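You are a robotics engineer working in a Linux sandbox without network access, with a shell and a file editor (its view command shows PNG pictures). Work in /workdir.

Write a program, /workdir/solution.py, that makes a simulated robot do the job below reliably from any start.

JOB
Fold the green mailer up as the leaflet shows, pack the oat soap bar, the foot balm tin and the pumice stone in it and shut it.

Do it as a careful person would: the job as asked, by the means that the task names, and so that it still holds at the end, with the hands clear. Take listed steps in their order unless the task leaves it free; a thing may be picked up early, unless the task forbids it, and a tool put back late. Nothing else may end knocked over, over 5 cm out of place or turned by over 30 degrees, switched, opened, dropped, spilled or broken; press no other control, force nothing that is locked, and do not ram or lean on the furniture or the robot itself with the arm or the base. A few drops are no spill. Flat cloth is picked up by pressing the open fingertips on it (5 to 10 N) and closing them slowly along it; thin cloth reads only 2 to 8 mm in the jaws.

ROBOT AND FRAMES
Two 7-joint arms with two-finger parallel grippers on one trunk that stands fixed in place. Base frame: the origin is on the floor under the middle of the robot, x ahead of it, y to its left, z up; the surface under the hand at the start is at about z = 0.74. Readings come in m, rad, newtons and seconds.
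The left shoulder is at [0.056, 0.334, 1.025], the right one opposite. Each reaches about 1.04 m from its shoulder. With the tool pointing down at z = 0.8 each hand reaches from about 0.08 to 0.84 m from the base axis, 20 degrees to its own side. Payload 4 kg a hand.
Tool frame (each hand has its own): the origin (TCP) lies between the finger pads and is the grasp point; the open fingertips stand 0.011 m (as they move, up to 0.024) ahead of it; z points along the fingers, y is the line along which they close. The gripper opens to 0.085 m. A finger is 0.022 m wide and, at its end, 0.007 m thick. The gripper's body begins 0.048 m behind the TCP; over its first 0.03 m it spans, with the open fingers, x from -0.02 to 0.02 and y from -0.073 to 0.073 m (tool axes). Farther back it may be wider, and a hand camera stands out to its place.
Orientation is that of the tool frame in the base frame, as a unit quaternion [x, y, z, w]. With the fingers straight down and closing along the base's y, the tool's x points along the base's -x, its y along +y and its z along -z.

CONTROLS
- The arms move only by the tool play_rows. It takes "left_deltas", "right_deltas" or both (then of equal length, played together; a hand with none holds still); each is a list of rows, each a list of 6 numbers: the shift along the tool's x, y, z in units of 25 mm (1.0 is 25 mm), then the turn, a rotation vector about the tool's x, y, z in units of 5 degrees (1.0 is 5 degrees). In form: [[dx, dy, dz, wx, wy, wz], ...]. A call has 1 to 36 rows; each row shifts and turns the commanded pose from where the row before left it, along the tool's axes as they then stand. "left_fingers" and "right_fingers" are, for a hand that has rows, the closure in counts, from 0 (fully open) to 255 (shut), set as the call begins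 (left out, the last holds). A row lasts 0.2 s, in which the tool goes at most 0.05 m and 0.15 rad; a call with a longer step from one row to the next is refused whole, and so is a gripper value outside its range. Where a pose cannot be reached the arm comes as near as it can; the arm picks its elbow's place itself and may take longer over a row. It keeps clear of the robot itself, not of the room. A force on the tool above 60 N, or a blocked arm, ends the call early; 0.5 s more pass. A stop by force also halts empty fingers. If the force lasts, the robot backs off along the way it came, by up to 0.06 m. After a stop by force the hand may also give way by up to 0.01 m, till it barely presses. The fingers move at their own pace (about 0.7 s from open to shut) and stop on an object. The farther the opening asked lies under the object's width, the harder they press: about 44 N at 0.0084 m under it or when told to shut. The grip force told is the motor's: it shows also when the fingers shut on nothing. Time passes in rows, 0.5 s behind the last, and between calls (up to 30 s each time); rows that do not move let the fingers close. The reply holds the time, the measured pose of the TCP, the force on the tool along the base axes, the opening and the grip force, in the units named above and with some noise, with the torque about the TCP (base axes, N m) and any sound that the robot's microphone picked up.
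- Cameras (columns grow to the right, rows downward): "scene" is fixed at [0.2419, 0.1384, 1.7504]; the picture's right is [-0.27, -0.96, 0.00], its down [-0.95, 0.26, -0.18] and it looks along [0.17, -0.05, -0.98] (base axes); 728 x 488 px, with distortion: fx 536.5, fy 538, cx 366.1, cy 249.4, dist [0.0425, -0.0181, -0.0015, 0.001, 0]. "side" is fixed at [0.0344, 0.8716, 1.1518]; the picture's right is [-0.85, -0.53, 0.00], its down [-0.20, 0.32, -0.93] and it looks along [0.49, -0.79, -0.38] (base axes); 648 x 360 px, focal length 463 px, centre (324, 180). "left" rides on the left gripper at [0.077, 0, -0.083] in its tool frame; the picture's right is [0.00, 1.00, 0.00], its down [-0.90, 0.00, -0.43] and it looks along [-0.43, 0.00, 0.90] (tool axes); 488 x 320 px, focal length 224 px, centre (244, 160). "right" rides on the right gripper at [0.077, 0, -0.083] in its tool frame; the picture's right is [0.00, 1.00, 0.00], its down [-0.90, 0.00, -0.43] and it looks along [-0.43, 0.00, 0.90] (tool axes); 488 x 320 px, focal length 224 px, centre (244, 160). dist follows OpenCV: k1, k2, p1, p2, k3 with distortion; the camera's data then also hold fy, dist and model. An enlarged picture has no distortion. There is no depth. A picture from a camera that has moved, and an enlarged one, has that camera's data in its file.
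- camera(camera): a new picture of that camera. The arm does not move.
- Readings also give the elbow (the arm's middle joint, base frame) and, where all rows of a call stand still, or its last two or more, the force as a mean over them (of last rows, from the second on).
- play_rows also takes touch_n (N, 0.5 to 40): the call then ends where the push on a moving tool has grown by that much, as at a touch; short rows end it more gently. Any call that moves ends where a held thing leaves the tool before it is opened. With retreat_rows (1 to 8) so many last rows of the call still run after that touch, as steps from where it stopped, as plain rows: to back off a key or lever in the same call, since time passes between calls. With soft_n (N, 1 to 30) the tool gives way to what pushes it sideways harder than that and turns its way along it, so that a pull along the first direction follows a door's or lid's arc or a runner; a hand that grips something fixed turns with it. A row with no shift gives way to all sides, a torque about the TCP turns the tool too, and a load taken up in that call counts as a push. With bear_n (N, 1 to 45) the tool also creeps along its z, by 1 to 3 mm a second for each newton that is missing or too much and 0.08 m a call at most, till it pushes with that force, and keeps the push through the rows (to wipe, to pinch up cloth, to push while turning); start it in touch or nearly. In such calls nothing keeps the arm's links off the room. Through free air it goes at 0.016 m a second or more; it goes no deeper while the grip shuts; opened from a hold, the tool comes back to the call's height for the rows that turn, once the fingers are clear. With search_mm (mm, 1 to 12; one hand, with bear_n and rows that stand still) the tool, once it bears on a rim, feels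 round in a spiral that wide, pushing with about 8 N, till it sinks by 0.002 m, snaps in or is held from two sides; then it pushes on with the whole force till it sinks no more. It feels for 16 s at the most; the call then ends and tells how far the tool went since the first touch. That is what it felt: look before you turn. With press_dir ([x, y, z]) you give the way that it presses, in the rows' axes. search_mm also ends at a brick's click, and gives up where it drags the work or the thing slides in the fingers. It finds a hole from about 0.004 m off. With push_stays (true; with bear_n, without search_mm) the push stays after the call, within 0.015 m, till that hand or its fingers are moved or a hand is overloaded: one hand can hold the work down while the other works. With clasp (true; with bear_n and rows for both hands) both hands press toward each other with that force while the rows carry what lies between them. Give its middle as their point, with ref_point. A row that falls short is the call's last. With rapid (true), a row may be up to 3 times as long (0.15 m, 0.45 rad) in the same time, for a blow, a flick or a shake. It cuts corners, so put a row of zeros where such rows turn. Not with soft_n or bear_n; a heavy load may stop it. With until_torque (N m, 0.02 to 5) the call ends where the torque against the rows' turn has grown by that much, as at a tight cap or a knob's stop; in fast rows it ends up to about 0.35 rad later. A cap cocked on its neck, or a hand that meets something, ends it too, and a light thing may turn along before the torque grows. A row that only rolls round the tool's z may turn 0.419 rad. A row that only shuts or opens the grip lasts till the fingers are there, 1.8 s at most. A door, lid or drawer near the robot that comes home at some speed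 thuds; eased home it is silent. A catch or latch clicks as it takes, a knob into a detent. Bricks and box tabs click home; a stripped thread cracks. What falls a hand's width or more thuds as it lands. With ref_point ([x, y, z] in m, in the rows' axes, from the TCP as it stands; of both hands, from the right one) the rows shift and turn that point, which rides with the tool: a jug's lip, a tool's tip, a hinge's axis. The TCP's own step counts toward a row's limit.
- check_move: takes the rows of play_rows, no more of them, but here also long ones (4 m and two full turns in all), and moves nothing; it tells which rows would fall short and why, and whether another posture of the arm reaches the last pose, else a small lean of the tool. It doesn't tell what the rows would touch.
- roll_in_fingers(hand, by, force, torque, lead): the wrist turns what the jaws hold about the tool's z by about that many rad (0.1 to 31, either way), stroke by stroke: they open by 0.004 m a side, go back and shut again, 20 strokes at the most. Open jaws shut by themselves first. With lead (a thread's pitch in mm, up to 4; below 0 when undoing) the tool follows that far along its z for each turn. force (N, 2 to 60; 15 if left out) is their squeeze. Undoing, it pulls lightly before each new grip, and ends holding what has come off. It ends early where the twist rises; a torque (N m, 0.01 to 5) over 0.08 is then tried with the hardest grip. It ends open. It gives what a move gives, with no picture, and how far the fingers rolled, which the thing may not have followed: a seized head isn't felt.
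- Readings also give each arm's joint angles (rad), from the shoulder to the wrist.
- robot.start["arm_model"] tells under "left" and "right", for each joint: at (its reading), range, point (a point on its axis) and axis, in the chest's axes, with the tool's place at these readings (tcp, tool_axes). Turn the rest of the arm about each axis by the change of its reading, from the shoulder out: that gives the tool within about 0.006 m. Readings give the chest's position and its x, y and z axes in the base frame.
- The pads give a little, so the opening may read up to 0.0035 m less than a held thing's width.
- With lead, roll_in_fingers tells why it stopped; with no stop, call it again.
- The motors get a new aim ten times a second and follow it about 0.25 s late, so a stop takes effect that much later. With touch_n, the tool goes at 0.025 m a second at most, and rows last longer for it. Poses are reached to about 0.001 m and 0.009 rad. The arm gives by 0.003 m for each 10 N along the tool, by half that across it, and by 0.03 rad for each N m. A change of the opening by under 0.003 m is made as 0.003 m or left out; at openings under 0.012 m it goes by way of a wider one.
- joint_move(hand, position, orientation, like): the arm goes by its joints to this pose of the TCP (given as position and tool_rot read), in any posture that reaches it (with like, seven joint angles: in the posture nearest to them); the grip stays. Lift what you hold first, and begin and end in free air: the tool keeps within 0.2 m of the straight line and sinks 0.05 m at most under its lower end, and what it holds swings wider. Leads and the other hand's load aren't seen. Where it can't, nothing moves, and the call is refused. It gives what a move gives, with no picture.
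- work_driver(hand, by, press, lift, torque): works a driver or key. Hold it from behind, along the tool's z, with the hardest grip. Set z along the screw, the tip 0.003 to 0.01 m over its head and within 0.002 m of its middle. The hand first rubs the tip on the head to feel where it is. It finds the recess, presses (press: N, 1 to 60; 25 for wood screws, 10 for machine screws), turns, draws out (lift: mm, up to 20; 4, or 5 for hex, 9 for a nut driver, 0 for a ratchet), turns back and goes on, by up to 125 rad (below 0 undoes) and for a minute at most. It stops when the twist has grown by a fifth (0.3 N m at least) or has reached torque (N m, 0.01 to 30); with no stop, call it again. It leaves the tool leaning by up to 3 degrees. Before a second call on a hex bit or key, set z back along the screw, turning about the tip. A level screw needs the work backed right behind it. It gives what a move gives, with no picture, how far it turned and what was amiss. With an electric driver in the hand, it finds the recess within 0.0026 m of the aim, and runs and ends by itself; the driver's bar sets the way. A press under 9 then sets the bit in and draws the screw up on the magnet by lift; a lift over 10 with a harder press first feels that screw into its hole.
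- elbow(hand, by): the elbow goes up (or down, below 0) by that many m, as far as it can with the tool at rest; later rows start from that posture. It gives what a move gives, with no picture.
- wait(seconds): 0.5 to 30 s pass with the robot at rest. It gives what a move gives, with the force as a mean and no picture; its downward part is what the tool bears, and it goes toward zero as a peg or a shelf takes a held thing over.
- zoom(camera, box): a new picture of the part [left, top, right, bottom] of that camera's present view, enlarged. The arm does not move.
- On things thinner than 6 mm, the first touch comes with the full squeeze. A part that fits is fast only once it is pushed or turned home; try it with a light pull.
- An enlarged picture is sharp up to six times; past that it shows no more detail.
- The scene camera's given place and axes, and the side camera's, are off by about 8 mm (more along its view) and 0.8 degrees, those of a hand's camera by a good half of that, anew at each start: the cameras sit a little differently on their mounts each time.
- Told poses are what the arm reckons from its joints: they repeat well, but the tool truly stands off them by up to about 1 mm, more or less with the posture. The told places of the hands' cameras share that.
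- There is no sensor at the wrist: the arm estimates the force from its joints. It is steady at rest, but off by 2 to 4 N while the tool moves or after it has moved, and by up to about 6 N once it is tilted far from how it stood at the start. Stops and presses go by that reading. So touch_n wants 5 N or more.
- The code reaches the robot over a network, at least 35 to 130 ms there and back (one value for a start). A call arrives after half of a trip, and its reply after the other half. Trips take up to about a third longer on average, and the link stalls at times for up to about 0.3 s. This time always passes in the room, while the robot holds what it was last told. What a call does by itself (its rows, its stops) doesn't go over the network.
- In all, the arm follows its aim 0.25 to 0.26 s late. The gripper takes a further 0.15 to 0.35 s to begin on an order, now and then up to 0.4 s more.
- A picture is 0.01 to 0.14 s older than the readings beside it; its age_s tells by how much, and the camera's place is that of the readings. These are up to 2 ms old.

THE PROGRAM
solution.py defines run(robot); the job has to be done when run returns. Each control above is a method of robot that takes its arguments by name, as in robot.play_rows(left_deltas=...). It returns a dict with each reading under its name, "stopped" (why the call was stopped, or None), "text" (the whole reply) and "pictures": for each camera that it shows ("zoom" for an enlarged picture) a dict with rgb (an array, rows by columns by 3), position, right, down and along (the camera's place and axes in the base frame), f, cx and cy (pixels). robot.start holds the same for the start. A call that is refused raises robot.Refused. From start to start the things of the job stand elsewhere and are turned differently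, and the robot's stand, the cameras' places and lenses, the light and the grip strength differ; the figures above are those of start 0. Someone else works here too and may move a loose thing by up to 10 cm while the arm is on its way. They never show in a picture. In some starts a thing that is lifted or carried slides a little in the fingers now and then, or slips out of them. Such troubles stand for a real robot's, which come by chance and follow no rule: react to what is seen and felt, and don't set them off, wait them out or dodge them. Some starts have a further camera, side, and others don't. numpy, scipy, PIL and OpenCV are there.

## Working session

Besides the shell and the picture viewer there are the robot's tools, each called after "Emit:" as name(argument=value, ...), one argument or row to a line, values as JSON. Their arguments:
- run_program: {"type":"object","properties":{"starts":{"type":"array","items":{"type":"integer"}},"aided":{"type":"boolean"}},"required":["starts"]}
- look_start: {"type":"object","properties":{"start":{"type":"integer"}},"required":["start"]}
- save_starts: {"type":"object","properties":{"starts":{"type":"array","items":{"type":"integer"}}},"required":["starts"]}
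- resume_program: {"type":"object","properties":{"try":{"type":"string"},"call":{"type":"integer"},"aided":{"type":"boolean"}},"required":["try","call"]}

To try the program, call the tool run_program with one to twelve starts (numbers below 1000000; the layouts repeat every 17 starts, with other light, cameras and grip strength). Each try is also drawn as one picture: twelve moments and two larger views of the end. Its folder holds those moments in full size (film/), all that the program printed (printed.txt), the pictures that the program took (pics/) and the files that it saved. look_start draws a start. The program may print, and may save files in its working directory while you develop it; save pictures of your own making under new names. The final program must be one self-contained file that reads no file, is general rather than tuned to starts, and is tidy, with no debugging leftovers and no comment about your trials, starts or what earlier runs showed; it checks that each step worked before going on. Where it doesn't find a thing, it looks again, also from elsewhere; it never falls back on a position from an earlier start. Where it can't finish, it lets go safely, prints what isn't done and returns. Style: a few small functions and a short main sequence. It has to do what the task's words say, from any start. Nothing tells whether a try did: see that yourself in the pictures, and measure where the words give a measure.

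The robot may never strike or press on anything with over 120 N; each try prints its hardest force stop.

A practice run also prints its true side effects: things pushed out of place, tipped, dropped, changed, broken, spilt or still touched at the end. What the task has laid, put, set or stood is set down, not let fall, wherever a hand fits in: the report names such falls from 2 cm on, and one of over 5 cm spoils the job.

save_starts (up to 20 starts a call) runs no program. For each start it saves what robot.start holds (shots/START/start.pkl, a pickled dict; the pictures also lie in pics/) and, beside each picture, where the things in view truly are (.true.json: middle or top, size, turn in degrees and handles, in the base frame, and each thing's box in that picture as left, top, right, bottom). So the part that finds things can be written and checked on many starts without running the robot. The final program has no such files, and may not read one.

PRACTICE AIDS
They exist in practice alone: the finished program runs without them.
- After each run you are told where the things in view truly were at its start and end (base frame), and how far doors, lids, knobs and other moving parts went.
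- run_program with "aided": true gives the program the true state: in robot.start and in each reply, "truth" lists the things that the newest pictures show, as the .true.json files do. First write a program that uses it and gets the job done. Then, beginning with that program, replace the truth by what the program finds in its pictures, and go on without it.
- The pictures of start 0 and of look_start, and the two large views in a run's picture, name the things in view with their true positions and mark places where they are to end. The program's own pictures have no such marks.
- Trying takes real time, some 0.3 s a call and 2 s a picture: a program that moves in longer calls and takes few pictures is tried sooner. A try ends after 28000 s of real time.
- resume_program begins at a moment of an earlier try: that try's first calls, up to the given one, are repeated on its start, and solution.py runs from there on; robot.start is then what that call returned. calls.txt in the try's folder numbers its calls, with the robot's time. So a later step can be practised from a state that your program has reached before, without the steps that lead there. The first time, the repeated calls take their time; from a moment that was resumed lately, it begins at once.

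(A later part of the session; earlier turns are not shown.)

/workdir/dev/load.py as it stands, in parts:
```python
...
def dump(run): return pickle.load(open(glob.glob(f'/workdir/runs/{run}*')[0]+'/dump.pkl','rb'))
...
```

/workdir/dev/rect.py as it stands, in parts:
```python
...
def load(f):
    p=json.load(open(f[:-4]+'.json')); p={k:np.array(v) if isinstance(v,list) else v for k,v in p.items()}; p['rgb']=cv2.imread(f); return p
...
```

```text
truly, at the end (base frame, m): green mailer middle [0.438, 0.219, 0.741], turned -86.0 degrees; oat soap bar middle [0.443, 0.17, 0.754], turned 3.0 degrees; green mailer inside top [0.442, 0.219, 0.743], turned -86.0 degrees; foot balm tin middle [0.42, 0.217, 0.754], turned -89.0 degrees; pumice stone middle [0.435, 0.268, 0.754], turned 4.0 degrees; green mailer right wall top middle [0.443, 0.134, 0.799], turned to 92.7 degrees (shut 90.0, open 0.0); green mailer lid middle [0.438, 0.219, 0.798], turned to 90.2 degrees (shut 90.0, open 0.0); green mailer tuck flap middle [0.386, 0.215, 0.771], turned to 89.4 degrees (shut 90.0, open 0.0); green mailer front wall middle [0.383, 0.215, 0.77], turned to 89.2 degrees (shut 90.0, open 0.0); green mailer right front ear middle [0.413, 0.132, 0.769], turned to 89.5 degrees (shut 90.0, open 0.0); green mailer right lid wing middle [0.443, 0.141, 0.777], turned to 88.9 degrees (shut 90.0, open 0.0); green mailer right inner wall middle [0.443, 0.137, 0.771], turned to 86.6 degrees (shut 90.0, open 0.0); green mailer right outer wall middle [0.444, 0.13, 0.771], turned to 89.5 degrees (shut 90.0, open 0.0); green mailer left wall top middle [0.432, 0.304, 0.799], turned to 91.9 degrees (shut 90.0, open 0.0); green mailer right back ear middle [0.473, 0.136, 0.769], turned to 89.5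 degrees (shut 90.0, open 0.0); green mailer left outer wall middle [0.432, 0.307, 0.771], turned to 89.5 degrees (shut 90.0, open 0.0)
truly, parts that move: green mailer back wall turns from 90 (shut) to 0 (open) degrees: -0 at the start, -0 to 91.3 on the way, 91.2 at the end; green mailer lid turns from 90 (shut) to 0 (open) degrees: -0 at the start, -1.1 to 90.2 on the way, 90.2 at the end; green mailer right inner wall turns from 90 (shut) to 0 (open) degrees: 0 at the start, 0 to 108.1 on the way, 86.6 at the end; green mailer left back ear turns from 90 (shut) to 0 (open) degrees: 0 at the start, 0 to 163.2 on the way, 89.5 at the end; green mailer left lid wing turns from 90 (shut) to 0 (open) degrees: 0 at the start, -0.4 to 153.1 on the way, 90.6 at the end; green mailer right back ear turns from 90 (shut) to 0 (open) degrees: 0 at the start, 0 to 159.9 on the way, 89.5 at the end; green mailer right lid wing turns from 90 (shut) to 0 (open) degrees: 0 at the start, 0 to 132 on the way, 88.9 at the end; green mailer tuck flap turns from 90 (shut) to 0 (open) degrees: -0 at the start, -1.1 to 121.2 on the way, 89.4 at the end
The mailer is folded, packed and shut.

start 165: the program ran to its end; ended at 496 s after 337 calls; force stops 0; side effects: none; picture: runs/075_start165/film.png
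truly, at the start (base frame, m): green mailer middle [0.434, 0.227, 0.741], turned -168.0 degrees; oat soap bar middle [0.384, -0.142, 0.755], turned -115.0 degrees; green mailer inside top [0.435, 0.223, 0.743], turned -168.0 degrees; foot balm tin middle [0.455, -0.176, 0.754], turned -115.0 degrees; pumice stone middle [0.526, -0.209, 0.755], turned -115.0 degrees; green mailer left back ear middle [0.558, 0.17, 0.741], turned to 0.0 degrees (shut 90.0, open 0.0); green mailer back wall middle [0.452, 0.145, 0.741], turned to -0.0 degrees (shut 90.0, open 0.0); green mailer left outer wall middle [0.549, 0.251, 0.741], turned to -0.0 degrees (shut 90.0, open 0.0); green mailer left wall top middle [0.581, 0.258, 0.741], turned to 0.0 degrees (shut 90.0, open 0.0); green mailer left lid wing middle [0.565, 0.086, 0.741], turned to 0.0 degrees (shut 90.0, open 0.0); green mailer left inner wall middle [0.612, 0.265, 0.741], turned to 0.0 degrees (shut 90.0, open 0.0); green mailer lid middle [0.469, 0.066, 0.741], turned to -0.0 degrees (shut 90.0, open 0.0); green mailer left front ear middle [0.523, 0.329, 0.741], turned to -0.0 degrees (shut 90.0, open 0.0); green mailer front wall middle [0.417, 0.307, 0.741], turned to 0.0 degrees (shut 90.0, open 0.0); gift tray middle [0.455, -0.176, 0.746], turned -115.0 degrees; green mailer right back ear middle [0.345, 0.124, 0.741], turned to 0.0 degrees (shut 90.0, open 0.0)
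truly, at the end (base frame, m): green mailer middle [0.436, 0.211, 0.741], turned -86.0 degrees; oat soap bar middle [0.443, 0.161, 0.754], turned 4.0 degrees; green mailer inside top [0.44, 0.211, 0.743], turned -86.0 degrees; foot balm tin middle [0.418, 0.209, 0.754], turned -111.0 degrees; pumice stone middle [0.434, 0.258, 0.754], turned 5.0 degrees; green mailer right wall top middle [0.442, 0.126, 0.799], turned to 92.1 degrees (shut 90.0, open 0.0); green mailer lid middle [0.436, 0.211, 0.799], turned to 89.4 degrees (shut 90.0, open 0.0); green mailer tuck flap middle [0.384, 0.208, 0.773], turned to 90.2 degrees (shut 90.0, open 0.0); green mailer front wall middle [0.381, 0.207, 0.77], turned to 89.2 degrees (shut 90.0, open 0.0); green mailer right lid wing middle [0.441, 0.134, 0.778], turned to 88.9 degrees (shut 90.0, open 0.0); green mailer right front ear middle [0.411, 0.124, 0.769], turned to 89.5 degrees (shut 90.0, open 0.0); green mailer right inner wall middle [0.441, 0.13, 0.771], turned to 87.2 degrees (shut 90.0, open 0.0); green mailer right outer wall middle [0.442, 0.123, 0.771], turned to 89.5 degrees (shut 90.0, open 0.0); green mailer left wall top middle [0.43, 0.296, 0.799], turned to 92.7 degrees (shut 90.0, open 0.0); green mailer right back ear middle [0.471, 0.128, 0.769], turned to 89.5 degrees (shut 90.0, open 0.0); green mailer left outer wall middle [0.43, 0.299, 0.771], turned to 89.5 degrees (shut 90.0, open 0.0)
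truly, parts that move: green mailer left back ear turns from 90 (shut) to 0 (open) degrees: 0 at the start, 0 to 163 on the way, 89.5 at the end; green mailer back wall turns from 90 (shut) to 0 (open) degrees: -0 at the start, -0 to 91.3 on the way, 91.2 at the end; green mailer left outer wall turns from 90 (shut) to 0 (open) degrees: -0 at the start, -0 to 90.4 on the way, 89.5 at the end; green mailer left wall top turns from 90 (shut) to 0 (open) degrees: 0 at the start, 0 to 99.2 on the way, 92.7 at the end; green mailer left lid wing turns from 90 (shut) to 0 (open) degrees: 0 at the start, -0.2 to 149.6 on the way, 88.9 at the end; green mailer left inner wall turns from 90 (shut) to 0 (open) degrees: 0 at the start, 0 to 100.3 on the way, 86.6 at the end; green mailer lid turns from 90 (shut) to 0 (open) degrees: -0 at the start, -1.3 to 89.4 on the way, 89.4 at the end; green mailer left front ear turns from 90 (shut) to 0 (open) degrees: -0 at the start, -0 to 159.8 on the way, 89.5 at the end
The mailer is folded, packed and shut.

start 166: the program ran to its end; ended at 459 s after 326 calls; force stops 0; side effects: none; picture: runs/075_start166/film.png
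truly, at the start (base frame, m): green mailer middle [0.481, 0.254, 0.741], turned -138.0 degrees; oat soap bar middle [0.447, -0.108, 0.755], turned -75.0 degrees; green mailer inside top [0.483, 0.251, 0.743], turned -138.0 degrees; foot balm tin middle [0.522, -0.088, 0.754], turned -75.0 degrees; pumice stone middle [0.598, -0.069, 0.755], turned -75.0 degrees; gift tray middle [0.522, -0.088, 0.746], turned -75.0 degrees; green mailer front wall middle [0.426, 0.315, 0.741], turned to 0.0 degrees (shut 90.0, open 0.0); green mailer right lid wing middle [0.518, 0.065, 0.741], turned to 0.0 degrees (shut 90.0, open 0.0); green mailer left front ear middle [0.507, 0.387, 0.741], turned to -0.0 degrees (shut 90.0, open 0.0); green mailer left outer wall middle [0.568, 0.332, 0.741], turned to -0.0 degrees (shut 90.0, open 0.0); green mailer right front ear middle [0.345, 0.242, 0.741], turned to -0.0 degrees (shut 90.0, open 0.0); green mailer back wall middle [0.536, 0.192, 0.741], turned to -0.0 degrees (shut 90.0, open 0.0); green mailer right outer wall middle [0.393, 0.175, 0.741], turned to -0.0 degrees (shut 90.0, open 0.0); green mailer tuck flap middle [0.643, 0.073, 0.741], turned to -0.0 degrees (shut 90.0, open 0.0); green mailer left wall top middle [0.592, 0.354, 0.741], turned to 0.0 degrees (shut 90.0, open 0.0); green mailer left back ear middle [0.616, 0.265, 0.741], turned to 0.0 degrees (shut 90.0, open 0.0)
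truly, at the end (base frame, m): green mailer middle [0.462, 0.21, 0.741], turned -86.0 degrees; oat soap bar middle [0.47, 0.161, 0.754], turned 4.0 degrees; green mailer inside top [0.466, 0.21, 0.743], turned -86.0 degrees; foot balm tin middle [0.445, 0.208, 0.754], turned -73.0 degrees; pumice stone middle [0.451, 0.257, 0.754], turned 5.0 degrees; green mailer right wall top middle [0.468, 0.125, 0.799], turned to 93.0 degrees (shut 90.0, open 0.0); green mailer lid middle [0.462, 0.21, 0.8], turned to 87.9 degrees (shut 90.0, open 0.0); green mailer tuck flap middle [0.411, 0.207, 0.776], turned to 91.6 degrees (shut 90.0, open 0.0); green mailer front wall middle [0.408, 0.206, 0.77], turned to 89.2 degrees (shut 90.0, open 0.0); green mailer right lid wing middle [0.467, 0.133, 0.779], turned to 88.8 degrees (shut 90.0, open 0.0); green mailer right front ear middle [0.437, 0.123, 0.769], turned to 89.5 degrees (shut 90.0, open 0.0); green mailer right inner wall middle [0.468, 0.129, 0.771], turned to 86.3 degrees (shut 90.0, open 0.0); green mailer right outer wall middle [0.468, 0.122, 0.771], turned to 89.5 degrees (shut 90.0, open 0.0); green mailer left wall top middle [0.456, 0.295, 0.799], turned to 91.3 degrees (shut 90.0, open 0.0); green mailer right back ear middle [0.498, 0.127, 0.769], turned to 89.5 degrees (shut 90.0, open 0.0); green mailer left lid wing middle [0.456, 0.287, 0.779], turned to 88.8 degrees (shut 90.0, open 0.0)
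truly, parts that move: green mailer front wall turns from 90 (shut) to 0 (open) degrees: 0 at the start, 0 to 92.5 on the way, 89.2 at the end; green mailer right lid wing turns from 90 (shut) to 0 (open) degrees: 0 at the start, 0 to 130.6 on the way, 88.8 at the end; green mailer left front ear turns from 90 (shut) to 0 (open) degrees: -0 at the start, -0 to 157.5 on the way, 89.5 at the end; green mailer left outer wall turns from 90 (shut) to 0 (open) degrees: -0 at the start, -0 to 90.4 on the way, 89.5 at the end; green mailer right front ear turns from 90 (shut) to 0 (open) degrees: -0 at the start, -0 to 161 on the way, 89.5 at the end; green mailer back wall turns from 90 (shut) to 0 (open) degrees: -0 at the start, -0 to 91.3 on the way, 91.2 at the end; green mailer right outer wall turns from 90 (shut) to 0 (open) degrees: -0 at the start, -0 to 90.5 on the way, 89.5 at the end; green mailer tuck flap turns from 90 (shut) to 0 (open) degrees: -0 at the start, -0.2 to 116.4 on the way, 91.6 at the end
The mailer is folded, packed and shut.

start 167: the program ran to its end; ended at 475 s after 326 calls; force stops 0; side effects: none; picture: runs/075_start167/film.png
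truly, at the start (base frame, m): green mailer middle [0.361, 0.229, 0.741], turned -84.0 degrees; oat soap bar middle [0.321, -0.154, 0.755], turned -68.0 degrees; green mailer inside top [0.365, 0.23, 0.743], turned -84.0 degrees; foot balm tin middle [0.393, -0.125, 0.754], turned -68.0 degrees; pumice stone middle [0.465, -0.096, 0.755], turned -68.0 degrees; gift tray middle [0.393, -0.125, 0.746], turned -68.0 degrees; green mailer lid middle [0.525, 0.248, 0.741], turned to -0.0 degrees (shut 90.0, open 0.0); green mailer back wall middle [0.444, 0.239, 0.741], turned to -0.0 degrees (shut 90.0, open 0.0); green mailer right lid wing middle [0.536, 0.15, 0.741], turned to 0.0 degrees (shut 90.0, open 0.0); green mailer right back ear middle [0.454, 0.13, 0.741], turned to 0.0 degrees (shut 90.0, open 0.0); green mailer tuck flap middle [0.602, 0.256, 0.741], turned to -0.0 degrees (shut 90.0, open 0.0); green mailer left lid wing middle [0.514, 0.345, 0.741], turned to 0.0 degrees (shut 90.0, open 0.0); green mailer right inner wall middle [0.381, 0.049, 0.741], turned to 0.0 degrees (shut 90.0, open 0.0); green mailer left back ear middle [0.43, 0.346, 0.741], turned to 0.0 degrees (shut 90.0, open 0.0); green mailer right wall top middle [0.378, 0.08, 0.741], turned to 0.0 degrees (shut 90.0, open 0.0); green mailer right outer wall middle [0.374, 0.112, 0.741], turned to -0.0 degrees (shut 90.0, open 0.0)
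truly, at the end (base frame, m): green mailer middle [0.455, 0.213, 0.741], turned -85.0 degrees; oat soap bar middle [0.462, 0.163, 0.754], turned 4.0 degrees; green mailer inside top [0.459, 0.213, 0.743], turned -85.0 degrees; foot balm tin middle [0.437, 0.209, 0.754], turned -63.0 degrees; pumice stone middle [0.454, 0.26, 0.754], turned 5.0 degrees; green mailer right wall top middle [0.463, 0.128, 0.799], turned to 92.8 degrees (shut 90.0, open 0.0); green mailer lid middle [0.455, 0.213, 0.798], turned to 90.5 degrees (shut 90.0, open 0.0); green mailer tuck flap middle [0.403, 0.208, 0.771], turned to 89.1 degrees (shut 90.0, open 0.0); green mailer front wall middle [0.4, 0.208, 0.77], turned to 89.3 degrees (shut 90.0, open 0.0); green mailer right front ear middle [0.432, 0.125, 0.769], turned to 89.5 degrees (shut 90.0, open 0.0); green mailer right lid wing middle [0.462, 0.136, 0.777], turned to 88.9 degrees (shut 90.0, open 0.0); green mailer right inner wall middle [0.462, 0.132, 0.771], turned to 86.5 degrees (shut 90.0, open 0.0); green mailer right outer wall middle [0.463, 0.125, 0.771], turned to 89.5 degrees (shut 90.0, open 0.0); green mailer left wall top middle [0.447, 0.298, 0.799], turned to 91.2 degrees (shut 90.0, open 0.0); green mailer right back ear middle [0.492, 0.131, 0.769], turned to 89.5 degrees (shut 90.0, open 0.0); green mailer left outer wall middle [0.446, 0.301, 0.771], turned to 89.5 degrees (shut 90.0, open 0.0)
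truly, parts that move: green mailer lid turns from 90 (shut) to 0 (open) degrees: -0 at the start, -0.3 to 90.5 on the way, 90.5 at the end; green mailer back wall turns from 90 (shut) to 0 (open) degrees: -0 at the start, -0 to 91.3 on the way, 91.1 at the end; green mailer right lid wing turns from 90 (shut) to 0 (open) degrees: 0 at the start, 0 to 122.9 on the way, 88.9 at the end; green mailer right back ear turns from 90 (shut) to 0 (open) degrees: 0 at the start, 0 to 159.8 on the way, 89.5 at the end; green mailer tuck flap turns from 90 (shut) to 0 (open) degrees: -0 at the start, -0.7 to 119.8 on the way, 89.1 at the end; green mailer left lid wing turns from 90 (shut) to 0 (open) degrees: 0 at the start, -0.3 to 148.4 on the way, 88.9 at the end; green mailer right inner wall turns from 90 (shut) to 0 (open) degrees: 0 at the start, 0 to 100.1 on the way, 86.5 at the end; green mailer left back ear turns from 90 (shut) to 0 (open) degrees: 0 at the start, 0 to 163.5 on the way, 89.5 at the end
The mailer is folded, packed and shut.

start 168: the program ran to its end; ended at 478 s after 320 calls; force stops 0; side effects: none; picture: runs/075_start168/film.png
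truly, at the start (base frame, m): green mailer middle [0.396, 0.28, 0.741], turned -67.0 degrees; oat soap bar middle [0.345, -0.086, 0.755], turned -77.0 degrees; green mailer inside top [0.4, 0.282, 0.743], turned -67.0 degrees; foot balm tin middle [0.421, -0.069, 0.754], turned -77.0 degrees; pumice stone middle [0.498, -0.052, 0.755], turned -77.0 degrees; gift tray middle [0.421, -0.069, 0.746], turned -77.0 degrees; green mailer right inner wall middle [0.466, 0.113, 0.741], turned to 0.0 degrees (shut 90.0, open 0.0); green mailer lid middle [0.548, 0.344, 0.741], turned to -0.0 degrees (shut 90.0, open 0.0); green mailer right wall top middle [0.454, 0.142, 0.741], turned to 0.0 degrees (shut 90.0, open 0.0); green mailer back wall middle [0.473, 0.312, 0.741], turned to -0.0 degrees (shut 90.0, open 0.0); green mailer left lid wing middle [0.511, 0.435, 0.741], turned to 0.0 degrees (shut 90.0, open 0.0); green mailer tuck flap middle [0.62, 0.374, 0.741], turned to -0.0 degrees (shut 90.0, open 0.0); green mailer left back ear middle [0.43, 0.412, 0.741], turned to 0.0 degrees (shut 90.0, open 0.0); green mailer right lid wing middle [0.587, 0.253, 0.741], turned to 0.0 degrees (shut 90.0, open 0.0); green mailer right outer wall middle [0.442, 0.172, 0.741], turned to -0.0 degrees (shut 90.0, open 0.0); green mailer right front ear middle [0.363, 0.149, 0.741], turned to -0.0 degrees (shut 90.0, open 0.0)
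truly, at the end (base frame, m): green mailer middle [0.474, 0.217, 0.741], turned -89.0 degrees; oat soap bar middle [0.476, 0.167, 0.754], turned 1.0 degrees; green mailer inside top [0.478, 0.217, 0.743], turned -89.0 degrees; foot balm tin middle [0.455, 0.217, 0.754], turned -76.0 degrees; pumice stone middle [0.471, 0.265, 0.754], turned 2.0 degrees; green mailer right wall top middle [0.477, 0.131, 0.799], turned to 92.9 degrees (shut 90.0, open 0.0); green mailer lid middle [0.475, 0.217, 0.797], turned to 91.3 degrees (shut 90.0, open 0.0); green mailer front wall middle [0.42, 0.215, 0.77], turned to 89.2 degrees (shut 90.0, open 0.0); green mailer tuck flap middle [0.423, 0.215, 0.769], turned to 88.3 degrees (shut 90.0, open 0.0); green mailer right front ear middle [0.446, 0.131, 0.769], turned to 89.5 degrees (shut 90.0, open 0.0); green mailer right lid wing middle [0.477, 0.139, 0.776], turned to 88.9 degrees (shut 90.0, open 0.0); green mailer right inner wall middle [0.476, 0.135, 0.771], turned to 86.4 degrees (shut 90.0, open 0.0); green mailer right outer wall middle [0.477, 0.128, 0.771], turned to 89.5 degrees (shut 90.0, open 0.0); green mailer left wall top middle [0.472, 0.302, 0.799], turned to 92.6 degrees (shut 90.0, open 0.0); green mailer right back ear middle [0.506, 0.132, 0.769], turned to 89.5 degrees (shut 90.0, open 0.0); green mailer left outer wall middle [0.472, 0.305, 0.771], turned to 89.5 degrees (shut 90.0, open 0.0)
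truly, parts that move: green mailer right inner wall turns from 90 (shut) to 0 (open) degrees: 0 at the start, 0 to 100.2 on the way, 86.4 at the end; green mailer lid turns from 90 (shut) to 0 (open) degrees: -0 at the start, -1 to 91.3 on the way, 91.3 at the end; green mailer right wall top turns from 90 (shut) to 0 (open) degrees: 0 at the start, 0 to 99.2 on the way, 92.9 at the end; green mailer back wall turns from 90 (shut) to 0 (open) degrees: -0 at the start, -0 to 91.3 on the way, 91.2 at the end; green mailer left lid wing turns from 90 (shut) to 0 (open) degrees: 0 at the start, -0.1 to 152.4 on the way, 90.4 at the end; green mailer tuck flap turns from 90 (shut) to 0 (open) degrees: -0 at the start, -0 to 120 on the way, 88.3 at the end; green mailer left back ear turns from 90 (shut) to 0 (open) degrees: 0 at the start, 0 to 163.3 on the way, 89.5 at the end; green mailer right lid wing turns from 90 (shut) to 0 (open) degrees: 0 at the start, 0 to 130.9 on the way, 88.9 at the end
The mailer is folded, packed and shut.

start 169: the program ran to its end; ended at 461 s after 318 calls; force stops 0; side effects: none; picture: runs/075_start169/film.png
truly, at the start (base frame, m): green mailer middle [0.405, 0.209, 0.741], turned -48.0 degrees; oat soap bar middle [0.331, -0.055, 0.755], turned -97.0 degrees; green mailer inside top [0.408, 0.212, 0.743], turned -48.0 degrees; foot balm tin middle [0.408, -0.065, 0.754], turned -97.0 degrees; pumice stone middle [0.486, -0.074, 0.755], turned -97.0 degrees; green mailer back wall middle [0.467, 0.265, 0.741], turned to -0.0 degrees (shut 90.0, open 0.0); green mailer lid middle [0.528, 0.318, 0.741], turned to -0.0 degrees (shut 90.0, open 0.0); green mailer right back ear middle [0.538,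 0.182, 0.741], turned to 0.0 degrees (shut 90.0, open 0.0); green mailer right lid wing middle [0.593, 0.245, 0.741], turned to 0.0 degrees (shut 90.0, open 0.0); green mailer left back ear middle [0.394, 0.345, 0.741], turned to 0.0 degrees (shut 90.0, open 0.0); green mailer right outer wall middle [0.483, 0.121, 0.741], turned to -0.0 degrees (shut 90.0, open 0.0); green mailer left lid wing middle [0.463, 0.392, 0.741], turned to 0.0 degrees (shut 90.0, open 0.0); gift tray middle [0.408, -0.065, 0.746], turned -97.0 degrees; green mailer tuck flap middle [0.586, 0.37, 0.741], turned to -0.0 degrees (shut 90.0, open 0.0); green mailer left outer wall middle [0.327, 0.297, 0.741], turned to -0.0 degrees (shut 90.0, open 0.0); green mailer right wall top middle [0.504, 0.097, 0.741], turned to 0.0 degrees (shut 90.0, open 0.0)
truly, at the end (base frame, m): green mailer middle [0.468, 0.211, 0.741], turned -86.0 degrees; oat soap bar middle [0.475, 0.163, 0.754], turned 3.0 degrees; green mailer inside top [0.472, 0.211, 0.743], turned -86.0 degrees; foot balm tin middle [0.45, 0.21, 0.754], turned -96.0 degrees; pumice stone middle [0.466, 0.259, 0.754], turned 4.0 degrees; green mailer right wall top middle [0.474, 0.126, 0.799], turned to 92.8 degrees (shut 90.0, open 0.0); green mailer lid middle [0.468, 0.211, 0.799], turned to 89.2 degrees (shut 90.0, open 0.0); green mailer tuck flap middle [0.417, 0.207, 0.773], turned to 90.4 degrees (shut 90.0, open 0.0); green mailer front wall middle [0.414, 0.207, 0.77], turned to 89.2 degrees (shut 90.0, open 0.0); green mailer right lid wing middle [0.473, 0.133, 0.778], turned to 88.9 degrees (shut 90.0, open 0.0); green mailer right front ear middle [0.443, 0.124, 0.769], turned to 89.5 degrees (shut 90.0, open 0.0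); green mailer right inner wall middle [0.474, 0.13, 0.771], turned to 86.5 degrees (shut 90.0, open 0.0); green mailer right outer wall middle [0.474, 0.122, 0.771], turned to 89.5 degrees (shut 90.0, open 0.0); green mailer left wall top middle [0.462, 0.296, 0.799], turned to 92.8 degrees (shut 90.0, open 0.0); green mailer right back ear middle [0.504, 0.128, 0.769], turned to 89.5 degrees (shut 90.0, open 0.0); green mailer left outer wall middle [0.462, 0.299, 0.771], turned to 89.5 degrees (shut 90.0, open 0.0)
truly, parts that move: green mailer back wall turns from 90 (shut) to 0 (open) degrees: -0 at the start, -0 to 91.3 on the way, 91.2 at the end; green mailer lid turns from 90 (shut) to 0 (open) degrees: -0 at the start, -0 to 89.2 on the way, 89.2 at the end; green mailer right back ear turns from 90 (shut) to 0 (open) degrees: 0 at the start, 0 to 160.9 on the way, 89.5 at the end; green mailer right lid wing turns from 90 (shut) to 0 (open) degrees: 0 at the start, 0 to 133.6 on the way, 88.9 at the end; green mailer left back ear turns from 90 (shut) to 0 (open) degrees: 0 at the start, 0 to 162.7 on the way, 89.5 at the end; green mailer right outer wall turns from 90 (shut) to 0 (open) degrees: -0 at the start, -0 to 90.5 on the way, 89.5 at the end; green mailer left lid wing turns from 90 (shut) to 0 (open) degrees: 0 at the start, -0.7 to 148.9 on the way, 88.9 at the end; green mailer tuck flap turns from 90 (shut) to 0 (open) degrees: -0 at the start, -1.5 to 114.1 on the way, 90.4 at the end
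The mailer is folded, packed and shut.

start 170: the program ran to its end; ended at 475 s after 313 calls; force stops 0; side effects: none; picture: runs/075_start170/film.png
truly, at the start (base frame, m): green mailer middle [0.405, 0.232, 0.741], turned -72.0 degrees; oat soap bar middle [0.469, -0.124, 0.755], turned 89.0 degrees; green mailer inside top [0.409, 0.234, 0.743], turned -72.0 degrees; foot balm tin middle [0.391, -0.122, 0.754], turned 89.0 degrees; pumice stone middle [0.313, -0.12, 0.755], turned 89.0 degrees; gift tray middle [0.391, -0.122, 0.746], turned 89.0 degrees; green mailer back wall middle [0.484, 0.258, 0.741], turned to -0.0 degrees (shut 90.0, open 0.0); green mailer right inner wall middle [0.461, 0.059, 0.741], turned to 0.0 degrees (shut 90.0, open 0.0); green mailer left back ear middle [0.45, 0.361, 0.741], turned to 0.0 degrees (shut 90.0, open 0.0); green mailer lid middle [0.562, 0.283, 0.741], turned to -0.0 degrees (shut 90.0, open 0.0); green mailer left outer wall middle [0.369, 0.344, 0.741], turned to -0.0 degrees (shut 90.0, open 0.0); green mailer left lid wing middle [0.533, 0.376, 0.741], turned to 0.0 degrees (shut 90.0, open 0.0); green mailer left wall top middle [0.36, 0.375, 0.741], turned to 0.0 degrees (shut 90.0, open 0.0); green mailer right wall top middle [0.451, 0.09, 0.741], turned to 0.0 degrees (shut 90.0, open 0.0); green mailer right back ear middle [0.516, 0.154, 0.741], turned to 0.0 degrees (shut 90.0, open 0.0); green mailer front wall middle [0.326, 0.207, 0.741], turned to 0.0 degrees (shut 90.0, open 0.0)
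truly, at the end (base frame, m): green mailer middle [0.448, 0.22, 0.741], turned -85.0 degrees; oat soap bar middle [0.455, 0.172, 0.754], turned -176.0 degrees; green mailer inside top [0.452, 0.22, 0.743], turned -85.0 degrees; foot balm tin middle [0.431, 0.22, 0.754], turned 93.0 degrees; pumice stone middle [0.446, 0.268, 0.754], turned -175.0 degrees; green mailer right wall top middle [0.455, 0.135, 0.799], turned to 92.7 degrees (shut 90.0, open 0.0); green mailer lid middle [0.448, 0.22, 0.798], turned to 90.3 degrees (shut 90.0, open 0.0); green mailer tuck flap middle [0.397, 0.215, 0.771], turned to 89.3 degrees (shut 90.0, open 0.0); green mailer front wall middle [0.394, 0.215, 0.77], turned to 89.2 degrees (shut 90.0, open 0.0); green mailer right front ear middle [0.425, 0.132, 0.769], turned to 89.5 degrees (shut 90.0, open 0.0); green mailer right lid wing middle [0.455, 0.143, 0.777], turned to 88.9 degrees (shut 90.0, open 0.0); green mailer right inner wall middle [0.455, 0.139, 0.771], turned to 86.5 degrees (shut 90.0, open 0.0); green mailer right outer wall middle [0.455, 0.131, 0.771], turned to 89.5 degrees (shut 90.0, open 0.0); green mailer left wall top middle [0.441, 0.305, 0.799], turned to 92.7 degrees (shut 90.0, open 0.0); green mailer right back ear middle [0.485, 0.137, 0.769], turned to 89.5 degrees (shut 90.0, open 0.0); green mailer left outer wall middle [0.44, 0.308, 0.771], turned to 89.5 degrees (shut 90.0, open 0.0)
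truly, parts that move: green mailer back wall turns from 90 (shut) to 0 (open) degrees: -0 at the start, -0 to 91.3 on the way, 91.2 at the end; green mailer right inner wall turns from 90 (shut) to 0 (open) degrees: 0 at the start, 0 to 103.6 on the way, 86.5 at the end; green mailer left back ear turns from 90 (shut) to 0 (open) degrees: 0 at the start, 0 to 161.7 on the way, 89.5 at the end; green mailer lid turns from 90 (shut) to 0 (open) degrees: -0 at the start, -0.1 to 90.3 on the way, 90.3 at the end; green mailer left outer wall turns from 90 (shut) to 0 (open) degrees: -0 at the start, -0 to 90.4 on the way, 89.5 at the end; green mailer left lid wing turns from 90 (shut) to 0 (open) degrees: 0 at the start, -0.8 to 150.1 on the way, 89 at the end; green mailer left wall top turns from 90 (shut) to 0 (open) degrees: 0 at the start, 0 to 97.7 on the way, 92.7 at the end; green mailer right wall top turns from 90 (shut) to 0 (open) degrees: 0 at the start, 0 to 99.4 on the way, 92.7 at the end
The mailer is folded, packed and shut.
```

```bash
cd /workdir && tail -12 runs/075_start166/calls.txt | cut -c1-260; echo; for s in 149 147 157 151; do sed -n '/== shut_lid/,$p' runs/074_start$s/log.txt | cut -c1-200 | sed -E 's/Lbe.*Lw/Lw/; s/Rbe.*Rw/Rw/'; done
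```

```text
315 446.0 s camera
316 446.1 s camera
317 447.9 s play_rows
318 448.8 s play_rows
319 450.8 s play_rows
320 453.2 s play_rows
321 454.4 s play_rows
322 455.7 s play_rows
323 455.7 s camera
324 455.7 s camera
325 457.4 s play_rows
326 459.3 s play_rows

== shut_lid
[325] 477s shut_lid:1282 |r [-15,-20,104] F[0,0,-3] g0/26 | box 469,219,-82 front=89 Lw=145 Lo=90 Lt=91 lid=65 Rw=88 Rt=93 tuck=104
[326] 478s shut_lid:1283 |l [-63,-15,86] F[1,0,-1] g24/1 | box 469,217,-82 front=89 Lw=129 Lo=90 Lt=91 lid=63 Rw=88 Rt=93 tuck=104
[327] 480s shut_lid:1284 |l [-143,-15,86] F[1,0,1] g24/0 | box 469,217,-82 front=89 Lw=88 Lo=90 Lt=91 lid=64 Rw=88 Rt=93 tuck=104
[328] 483s shut_lid:1287 |r [-15,-28,65] F[-1,-1,0] g0/26 | box 469,217,-82 back=91 front=89 Lfe=90 Li=88 Lw=89 Lo=90 Lt=91 lid=89 Rw=89 Rt=93 tuck=91
[329] 484s shut_lid:1288 |r [-15,-28,90] F[1,1,-2] g0/26 | box 469,217,-82 front=89 Lw=89 Lo=90 Lt=91 lid=89 Rw=89 Rt=93 tuck=91
[330] 486s shut_lid:1289 |l [-203,-15,86] F[0,0,-1] g24/0 |r [31,-59,152] F[-2,-1,0] g0/25 | box 469,217,-82 front=89 Lfe=90 Li=88 Lw=89 Lo=90 Lt=91 lid=89 Rfe=90 Rw=89 Rt=93 tuck=91
   LOOK[332] err -0.9,-0.3,-0.4 q0.99 0.2s lid=89/89 tuck=90/91
[333] 488s let_go:610 |l [-204,-14,86] F[0,0,-1] g38/0 |r [31,-59,152] F[-1,0,-1] g14/0 | box 469,217,-82 front=89 Lfe=90 Li=88 Lw=89 Lo=90 Lt=91 lid=89 Rfe=90 Rw=89 Rt=93 tuck=91
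[334] 490s let_go:615 |l [-263,-23,167] F[1,-1,-2] g38/0 |r [42,-69,209] F[-1,-1,-2] g14/0 | box 469,217,-82 front=89 Lw=89 Lt=91 lid=89 Rw=89 Ro=90 Rt=93 tuck=91
DONE
== shut_lid
[309] 463s shut_lid:1282 |r [-16,-19,101] F[0,1,2] g0/24 | box 438,218,-85 front=89 Lw=150 Lo=90 Lt=93 lid=65 Rw=88 Rt=93 tuck=104
[310] 464s shut_lid:1283 |l [-63,-16,86] F[3,0,0] g24/1 | box 437,217,-85 front=89 Lw=139 Lo=90 Lt=93 lid=65 Rw=88 Rt=93 tuck=104
[311] 466s shut_lid:1284 |l [-143,-16,87] F[5,2,1] g24/0 | box 437,218,-85 front=89 Lw=90 Lo=90 Lt=93 lid=65 Rw=88 Rt=93 tuck=104
[312] 468s shut_lid:1287 |r [-16,-27,62] F[-1,-1,4] g0/24 | box 437,218,-85 back=91 front=89 Lfe=90 Li=87 Lw=90 Lo=90 Lt=93 lid=91 Rw=89 Rt=93 tuck=88
[313] 469s shut_lid:1288 |r [-16,-27,86] F[-1,-2,-1] g0/24 | box 437,218,-85 front=89 Lw=90 Lo=90 Lt=93 lid=91 Rw=89 Rt=93 tuck=88
[314] 471s shut_lid:1289 |l [-203,-16,87] F[6,1,1] g24/0 |r [31,-58,147] F[1,0,-1] g0/24 | box 437,218,-85 front=89 Lfe=90 Li=87 Lw=90 Lo=90 Lt=93 lid=91 Rfe=90 Rw=89 Rt=93 tuck=88
   LOOK[316] err 0.6,0.5,-0.1 q0.98 0.2s lid=89/91 tuck=90/88
[317] 473s let_go:610 |l [-203,-16,87] F[6,1,2] g38/0 |r [32,-58,148] F[1,-1,-2] g14/0 | box 437,218,-85 front=89 Lfe=90 Li=87 Lw=90 Lo=90 Lt=93 lid=91 Rfe=90 Rw=89 Rt=93 tuck=88
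[318] 475s let_go:615 |l [-261,-25,167] F[4,1,0] g38/0 |r [42,-68,206] F[0,0,-2] g14/0 | box 437,218,-85 back=91 front=89 Lt=93 lid=91 Rw=89 Ro=90 Rt=93 tuck=88
DONE
== shut_lid
[317] 464s shut_lid:1282 |r [-15,-21,103] F[-1,1,1] g0/26 | box 472,213,-86 front=89 Lw=148 Lo=90 Lt=93 lid=65 Rw=88 Rt=93 tuck=104
[318] 466s shut_lid:1283 |l [-62,-15,86] F[1,-1,0] g24/1 | box 471,213,-86 front=89 Lw=137 Lo=90 Lt=93 lid=64 Rw=88 Rt=93 tuck=104
[319] 468s shut_lid:1284 |l [-143,-15,87] F[1,0,2] g24/0 | box 471,213,-86 front=89 Lw=89 Lo=90 Lt=93 lid=64 Rw=88 Rt=93 tuck=104
[320] 470s shut_lid:1287 |r [-15,-28,64] F[-1,0,3] g0/26 | box 471,213,-86 back=91 front=89 Lfe=90 Lw=89 Lo=90 Lt=93 lid=90 Rfe=90 Rw=89 Rt=93 tuck=90
[321] 472s shut_lid:1288 |r [-14,-29,88] F[0,0,-1] g0/26 | box 471,213,-86 front=89 Lw=89 Lo=90 Lt=93 lid=90 Rw=89 Rt=93 tuck=90
[322] 473s shut_lid:1289 |l [-202,-14,87] F[3,0,2] g24/0 |r [31,-60,150] F[-1,2,-1] g0/26 | box 471,213,-86 front=89 Lfe=90 Li=87 Lw=89 Lo=90 Lt=93 lid=90 Rfe=90 Rw=89 Rt=93 tuck=90
   LOOK[324] err 0.5,-0.0,0.3 q1.00 0.2s lid=105/90 tuck=90/90
[325] 475s let_go:610 |l [-202,-15,87] F[3,0,2] g38/0 |r [33,-59,150] F[-1,1,-1] g14/0 | box 471,213,-86 front=89 Lfe=90 Li=87 Lw=89 Lo=90 Lt=93 lid=90 Rfe=90 Rw=89 Rt=93 tuck=90
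[326] 477s let_go:615 |l [-260,-24,167] F[2,0,0] g38/0 |r [43,-69,209] F[0,1,-1] g14/0 | box 471,213,-86 front=89 Lo=90 Lt=93 lid=90 Rw=89 Ro=90 Rt=93 tuck=90
DONE
== shut_lid
[305] 454s shut_lid:1282 |r [-16,-21,102] F[1,0,1] g0/32 | box 475,215,-85 front=89 Lw=151 Lo=90 Lt=91 lid=66 Rw=88 Rt=93 tuck=104
[306] 455s shut_lid:1283 |l [-62,-15,86] F[-2,3,-1] g24/1 | box 475,214,-85 front=89 Lw=135 Lo=90 Lt=91 lid=64 Rw=88 Rt=93 tuck=104
[307] 457s shut_lid:1284 |l [-142,-15,86] F[-2,2,0] g24/0 | box 474,214,-85 front=89 Lw=91 Lo=90 Lt=91 lid=65 Rw=88 Rt=93 tuck=104
[308] 460s shut_lid:1287 |r [-16,-29,64] F[0,-1,4] g0/32 | box 474,214,-85 back=91 front=89 Lfe=90 Li=88 Lw=91 Lo=90 Lt=91 lid=90 Rw=89 Rt=93 tuck=90
[309] 461s shut_lid:1288 |r [-17,-29,88] F[1,-1,-1] g0/32 | box 474,214,-85 front=89 Lw=91 Lo=90 Lt=91 lid=90 Rw=89 Rt=93 tuck=90
[310] 462s shut_lid:1289 |l [-202,-16,86] F[-1,4,1] g24/0 |r [30,-61,151] F[-1,1,1] g0/32 | box 474,214,-85 front=89 Lfe=90 Li=88 Lw=91 Lo=90 Lt=91 lid=90 Rfe=90 Rw=89 Rt=93 tuck=90
   LOOK[312] err 0.5,0.3,0.3 q0.98 0.2s lid=90/90 tuck=90/90
[313] 464s let_go:610 |l [-203,-13,86] F[-1,3,0] g37/0 |r [30,-60,150] F[-1,1,1] g14/0 | box 474,214,-85 front=89 Lfe=90 Li=88 Lw=91 Lo=90 Lt=91 lid=90 Rfe=90 Rw=89 Rt=93 tuck=90
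[314] 466s let_go:615 |l [-261,-22,166] F[-1,3,-2] g37/0 |r [40,-70,208] F[1,-1,0] g14/0 | box 474,214,-85 front=89 Lo=90 Lt=91 lid=90 Rw=89 Ro=90 Rt=93 tuck=90
DONE
```

View /workdir/runs/075_start166/film.png

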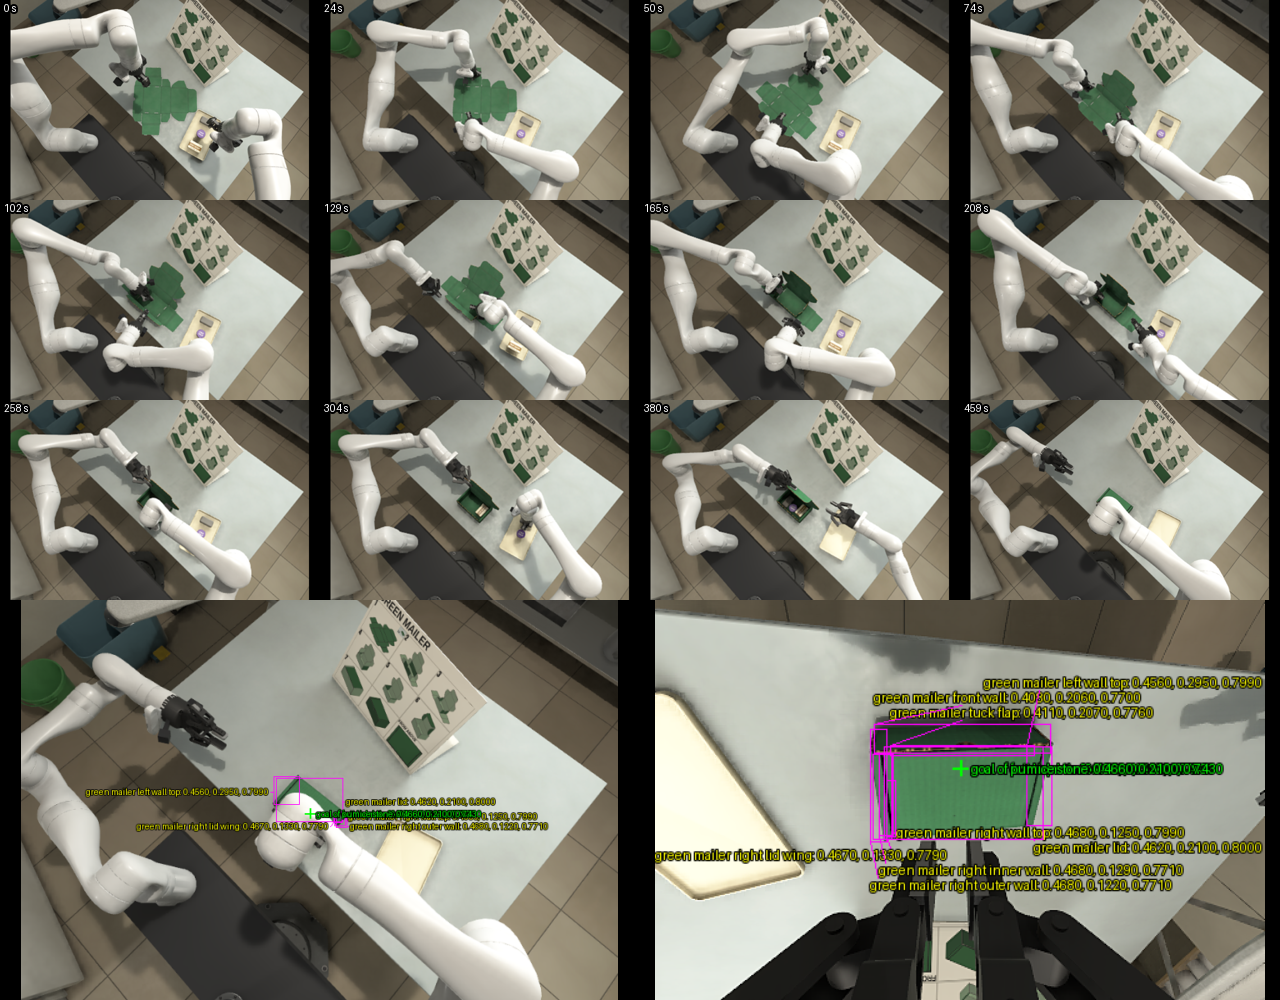

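```bash
cd /workdir && cat > dev/drift2.py <<'E'
import pickle,sys,glob,numpy as np
np.set_printoptions(precision=1,suppress=True,linewidth=220)
for d in sorted(sum((glob.glob(f'runs/{p}*') for p in sys.argv[1:]),[])):
    D=pickle.load(open(d+'/dump.pkl','rb')); C={c[0]:c for c in D['calls']}; o=[]
    for step in ('raise_front','stand_walls','finish_box','pack','bend_tuck','fold_wings','tuck_in','shut_lid','end'):
        m=D['marks'].get(step)
        if not m: continue
        r=C[max(n for n in C if n<=m['n'])][3]
        o.append(step[:6]+' '+' '.join('%.1f'%np.linalg.norm(np.array(r[h+'_position'])*1000-m['goal'][s][0]) for s,h in((-1,'left'),(1,'right'))))
    print(d[-8:],' | '.join(o),np.array(r['right_position'])*1000-m['goal'][1][0],np.array(r['left_position'])*1000-m['goal'][-1][0])
E
python3 dev/drift2.py 074; grep -B1 -A1 -h 'out of reach' runs/074_start149/log.txt runs/074_start147/log.txt | cut -c1-330
```

```text
start147 raise_ 0.5 9.4 | stand_ 0.7 9.0 | finish 1.6 1.2 | pack 2.1 2.0 | bend_t 1.9 1.7 | fold_w 1.8 1.7 | tuck_i 2.8 1.9 | shut_l 2.3 2.3 | end 2.1 2.8 [ 1.7 -0.1 -2.2] [-1.2  1.7  0.2]
start148 raise_ 0.3 9.3 | stand_ 1.2 9.0 | finish 1.4 1.4 | pack 1.6 2.0 | bend_t 1.5 0.9 | fold_w 1.5 1.0 | tuck_i 2.3 0.8 | shut_l 2.0 1.4 | end 2.2 1.3 [ 0.6  1.  -0.7] [-1.3  1.8  0.1]
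start149 raise_ 0.5 9.3 | stand_ 1.2 8.9 | finish 0.8 0.7 | pack 0.7 1.9 | bend_t 1.0 1.9 | fold_w 1.0 0.8 | tuck_i 2.3 2.8 | shut_l 1.3 2.1 | end 2.2 2.0 [ 0.6 -1.2  1.4] [-0.1  2.   0.8]
start150 raise_ 0.7 9.5 | stand_ 1.0 9.2 | finish 0.3 0.9 | pack 0.5 2.5 | bend_t 0.3 1.7 | fold_w 0.4 1.2 | tuck_i 1.6 1.8 | shut_l 0.9 1.7 | end 0.8 1.7 [-0.8 -1.3 -0.8] [-0.3  0.7  0.1]
start151 raise_ 0.9 9.5 | stand_ 1.5 9.1 | finish 1.1 0.9 | pack 0.8 2.0 | bend_t 0.7 1.0 | fold_w 0.6 0.9 | tuck_i 1.2 1.7 | shut_l 0.9 0.6 | end 1.3 0.5 [-0.3  0.4  0.2] [-0.9  1.   0. ]
start152 raise_ 0.3 9.6 | stand_ 0.4 9.0 | finish 1.0 1.1 | pack 1.5 2.3 | bend_t 1.9 0.9 | fold_w 1.6 0.6 | tuck_i 2.6 0.6 | shut_l 3.1 0.9 | end 2.2 1.0 [ 0.6 -0.6  0.5] [-1.8  1.3 -0.2]
start153 raise_ 0.9 9.5 | stand_ 1.3 9.3 | finish 3.2 1.0 | pack 2.3 2.3 | bend_t 2.3 1.7 | fold_w 2.3 1.0 | tuck_i 2.9 1.3 | shut_l 2.4 0.9 | end 2.1 0.3 [-0.   0.2 -0.3] [-1.   1.8  0.4]
start154 raise_ 0.3 9.3 | stand_ 0.4 9.1 | finish 0.1 0.2 | pack 0.5 2.1 | bend_t 0.3 1.5 | fold_w 0.5 1.1 | tuck_i 0.8 1.0 | shut_l 0.8 1.0 | end 1.0 1.1 [ 0.4  0.1 -1. ] [0.1 1.  0.3]
start155 raise_ 0.6 9.4 | stand_ 0.5 9.1 | finish 1.2 0.8 | pack 1.8 2.8 | bend_t 1.7 1.3 | fold_w 1.6 1.5 | tuck_i 2.1 1.1 | shut_l 2.3 1.1 | end 2.0 1.3 [ 0.   0.9 -1. ] [-0.7  1.4  1.2]
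start156 raise_ 0.9 9.7 | stand_ 2.1 9.4 | finish 2.2 1.1 | pack 2.9 2.5 | bend_t 2.7 1.2 | fold_w 2.7 1.6 | tuck_i 3.7 1.2 | shut_l 3.6 0.7 | end 3.0 0.8 [ 0.2 -0.5 -0.6] [-1.7  2.4  0.3]
start157 raise_ 1.0 9.8 | stand_ 1.7 9.4 | finish 0.9 0.9 | pack 1.4 2.4 | bend_t 1.5 1.4 | fold_w 1.5 1.2 | tuck_i 1.8 2.3 | shut_l 1.8 1.5 | end 1.3 1.4 [ 0.5 -1.1  0.7] [0.2 1.  0.7]
start158 raise_ 0.9 9.3 | stand_ 0.3 9.0 | finish 1.9 0.8 | pack 2.0 2.5 | bend_t 1.6 1.2 | fold_w 1.7 1.2 | tuck_i 2.6 2.1 | shut_l 2.5 1.4 | end 2.8 1.0 [-0.6 -0.7 -0.4] [-1.8  2.   0.7]
[306] 450s fold_wings:1248 ELBOW |r [122,48,134] F[2,0,-4] g26/0 | box 465,212,-90 Lbe=90 Li=88 Lw=76 Lo=90 Lt=91 Rbe=90 Ri=87 Rw=64 Ro=90 Rt=93
    > right hand out of reach, approached as far as the arm can: row 1
   LOOK[308] err -0.3,1.3,0.3 q0.94 0.1s lid=2/1 tuck=47/48
--
[290] 436s fold_wings:1248 ELBOW |r [122,49,131] F[-1,0,-1] g26/0 | box 442,210,-90 Lbe=90 Li=87 Lw=76 Lo=90 Lt=93 lid=2 Rbe=90 Ri=87 Rw=66 Ro=90 Rt=93
    > right hand out of reach, approached as far as the arm can: row 1
   LOOK[292] err 0.7,0.5,0.2 q0.94 0.1s lid=3/2 tuck=54/54
```

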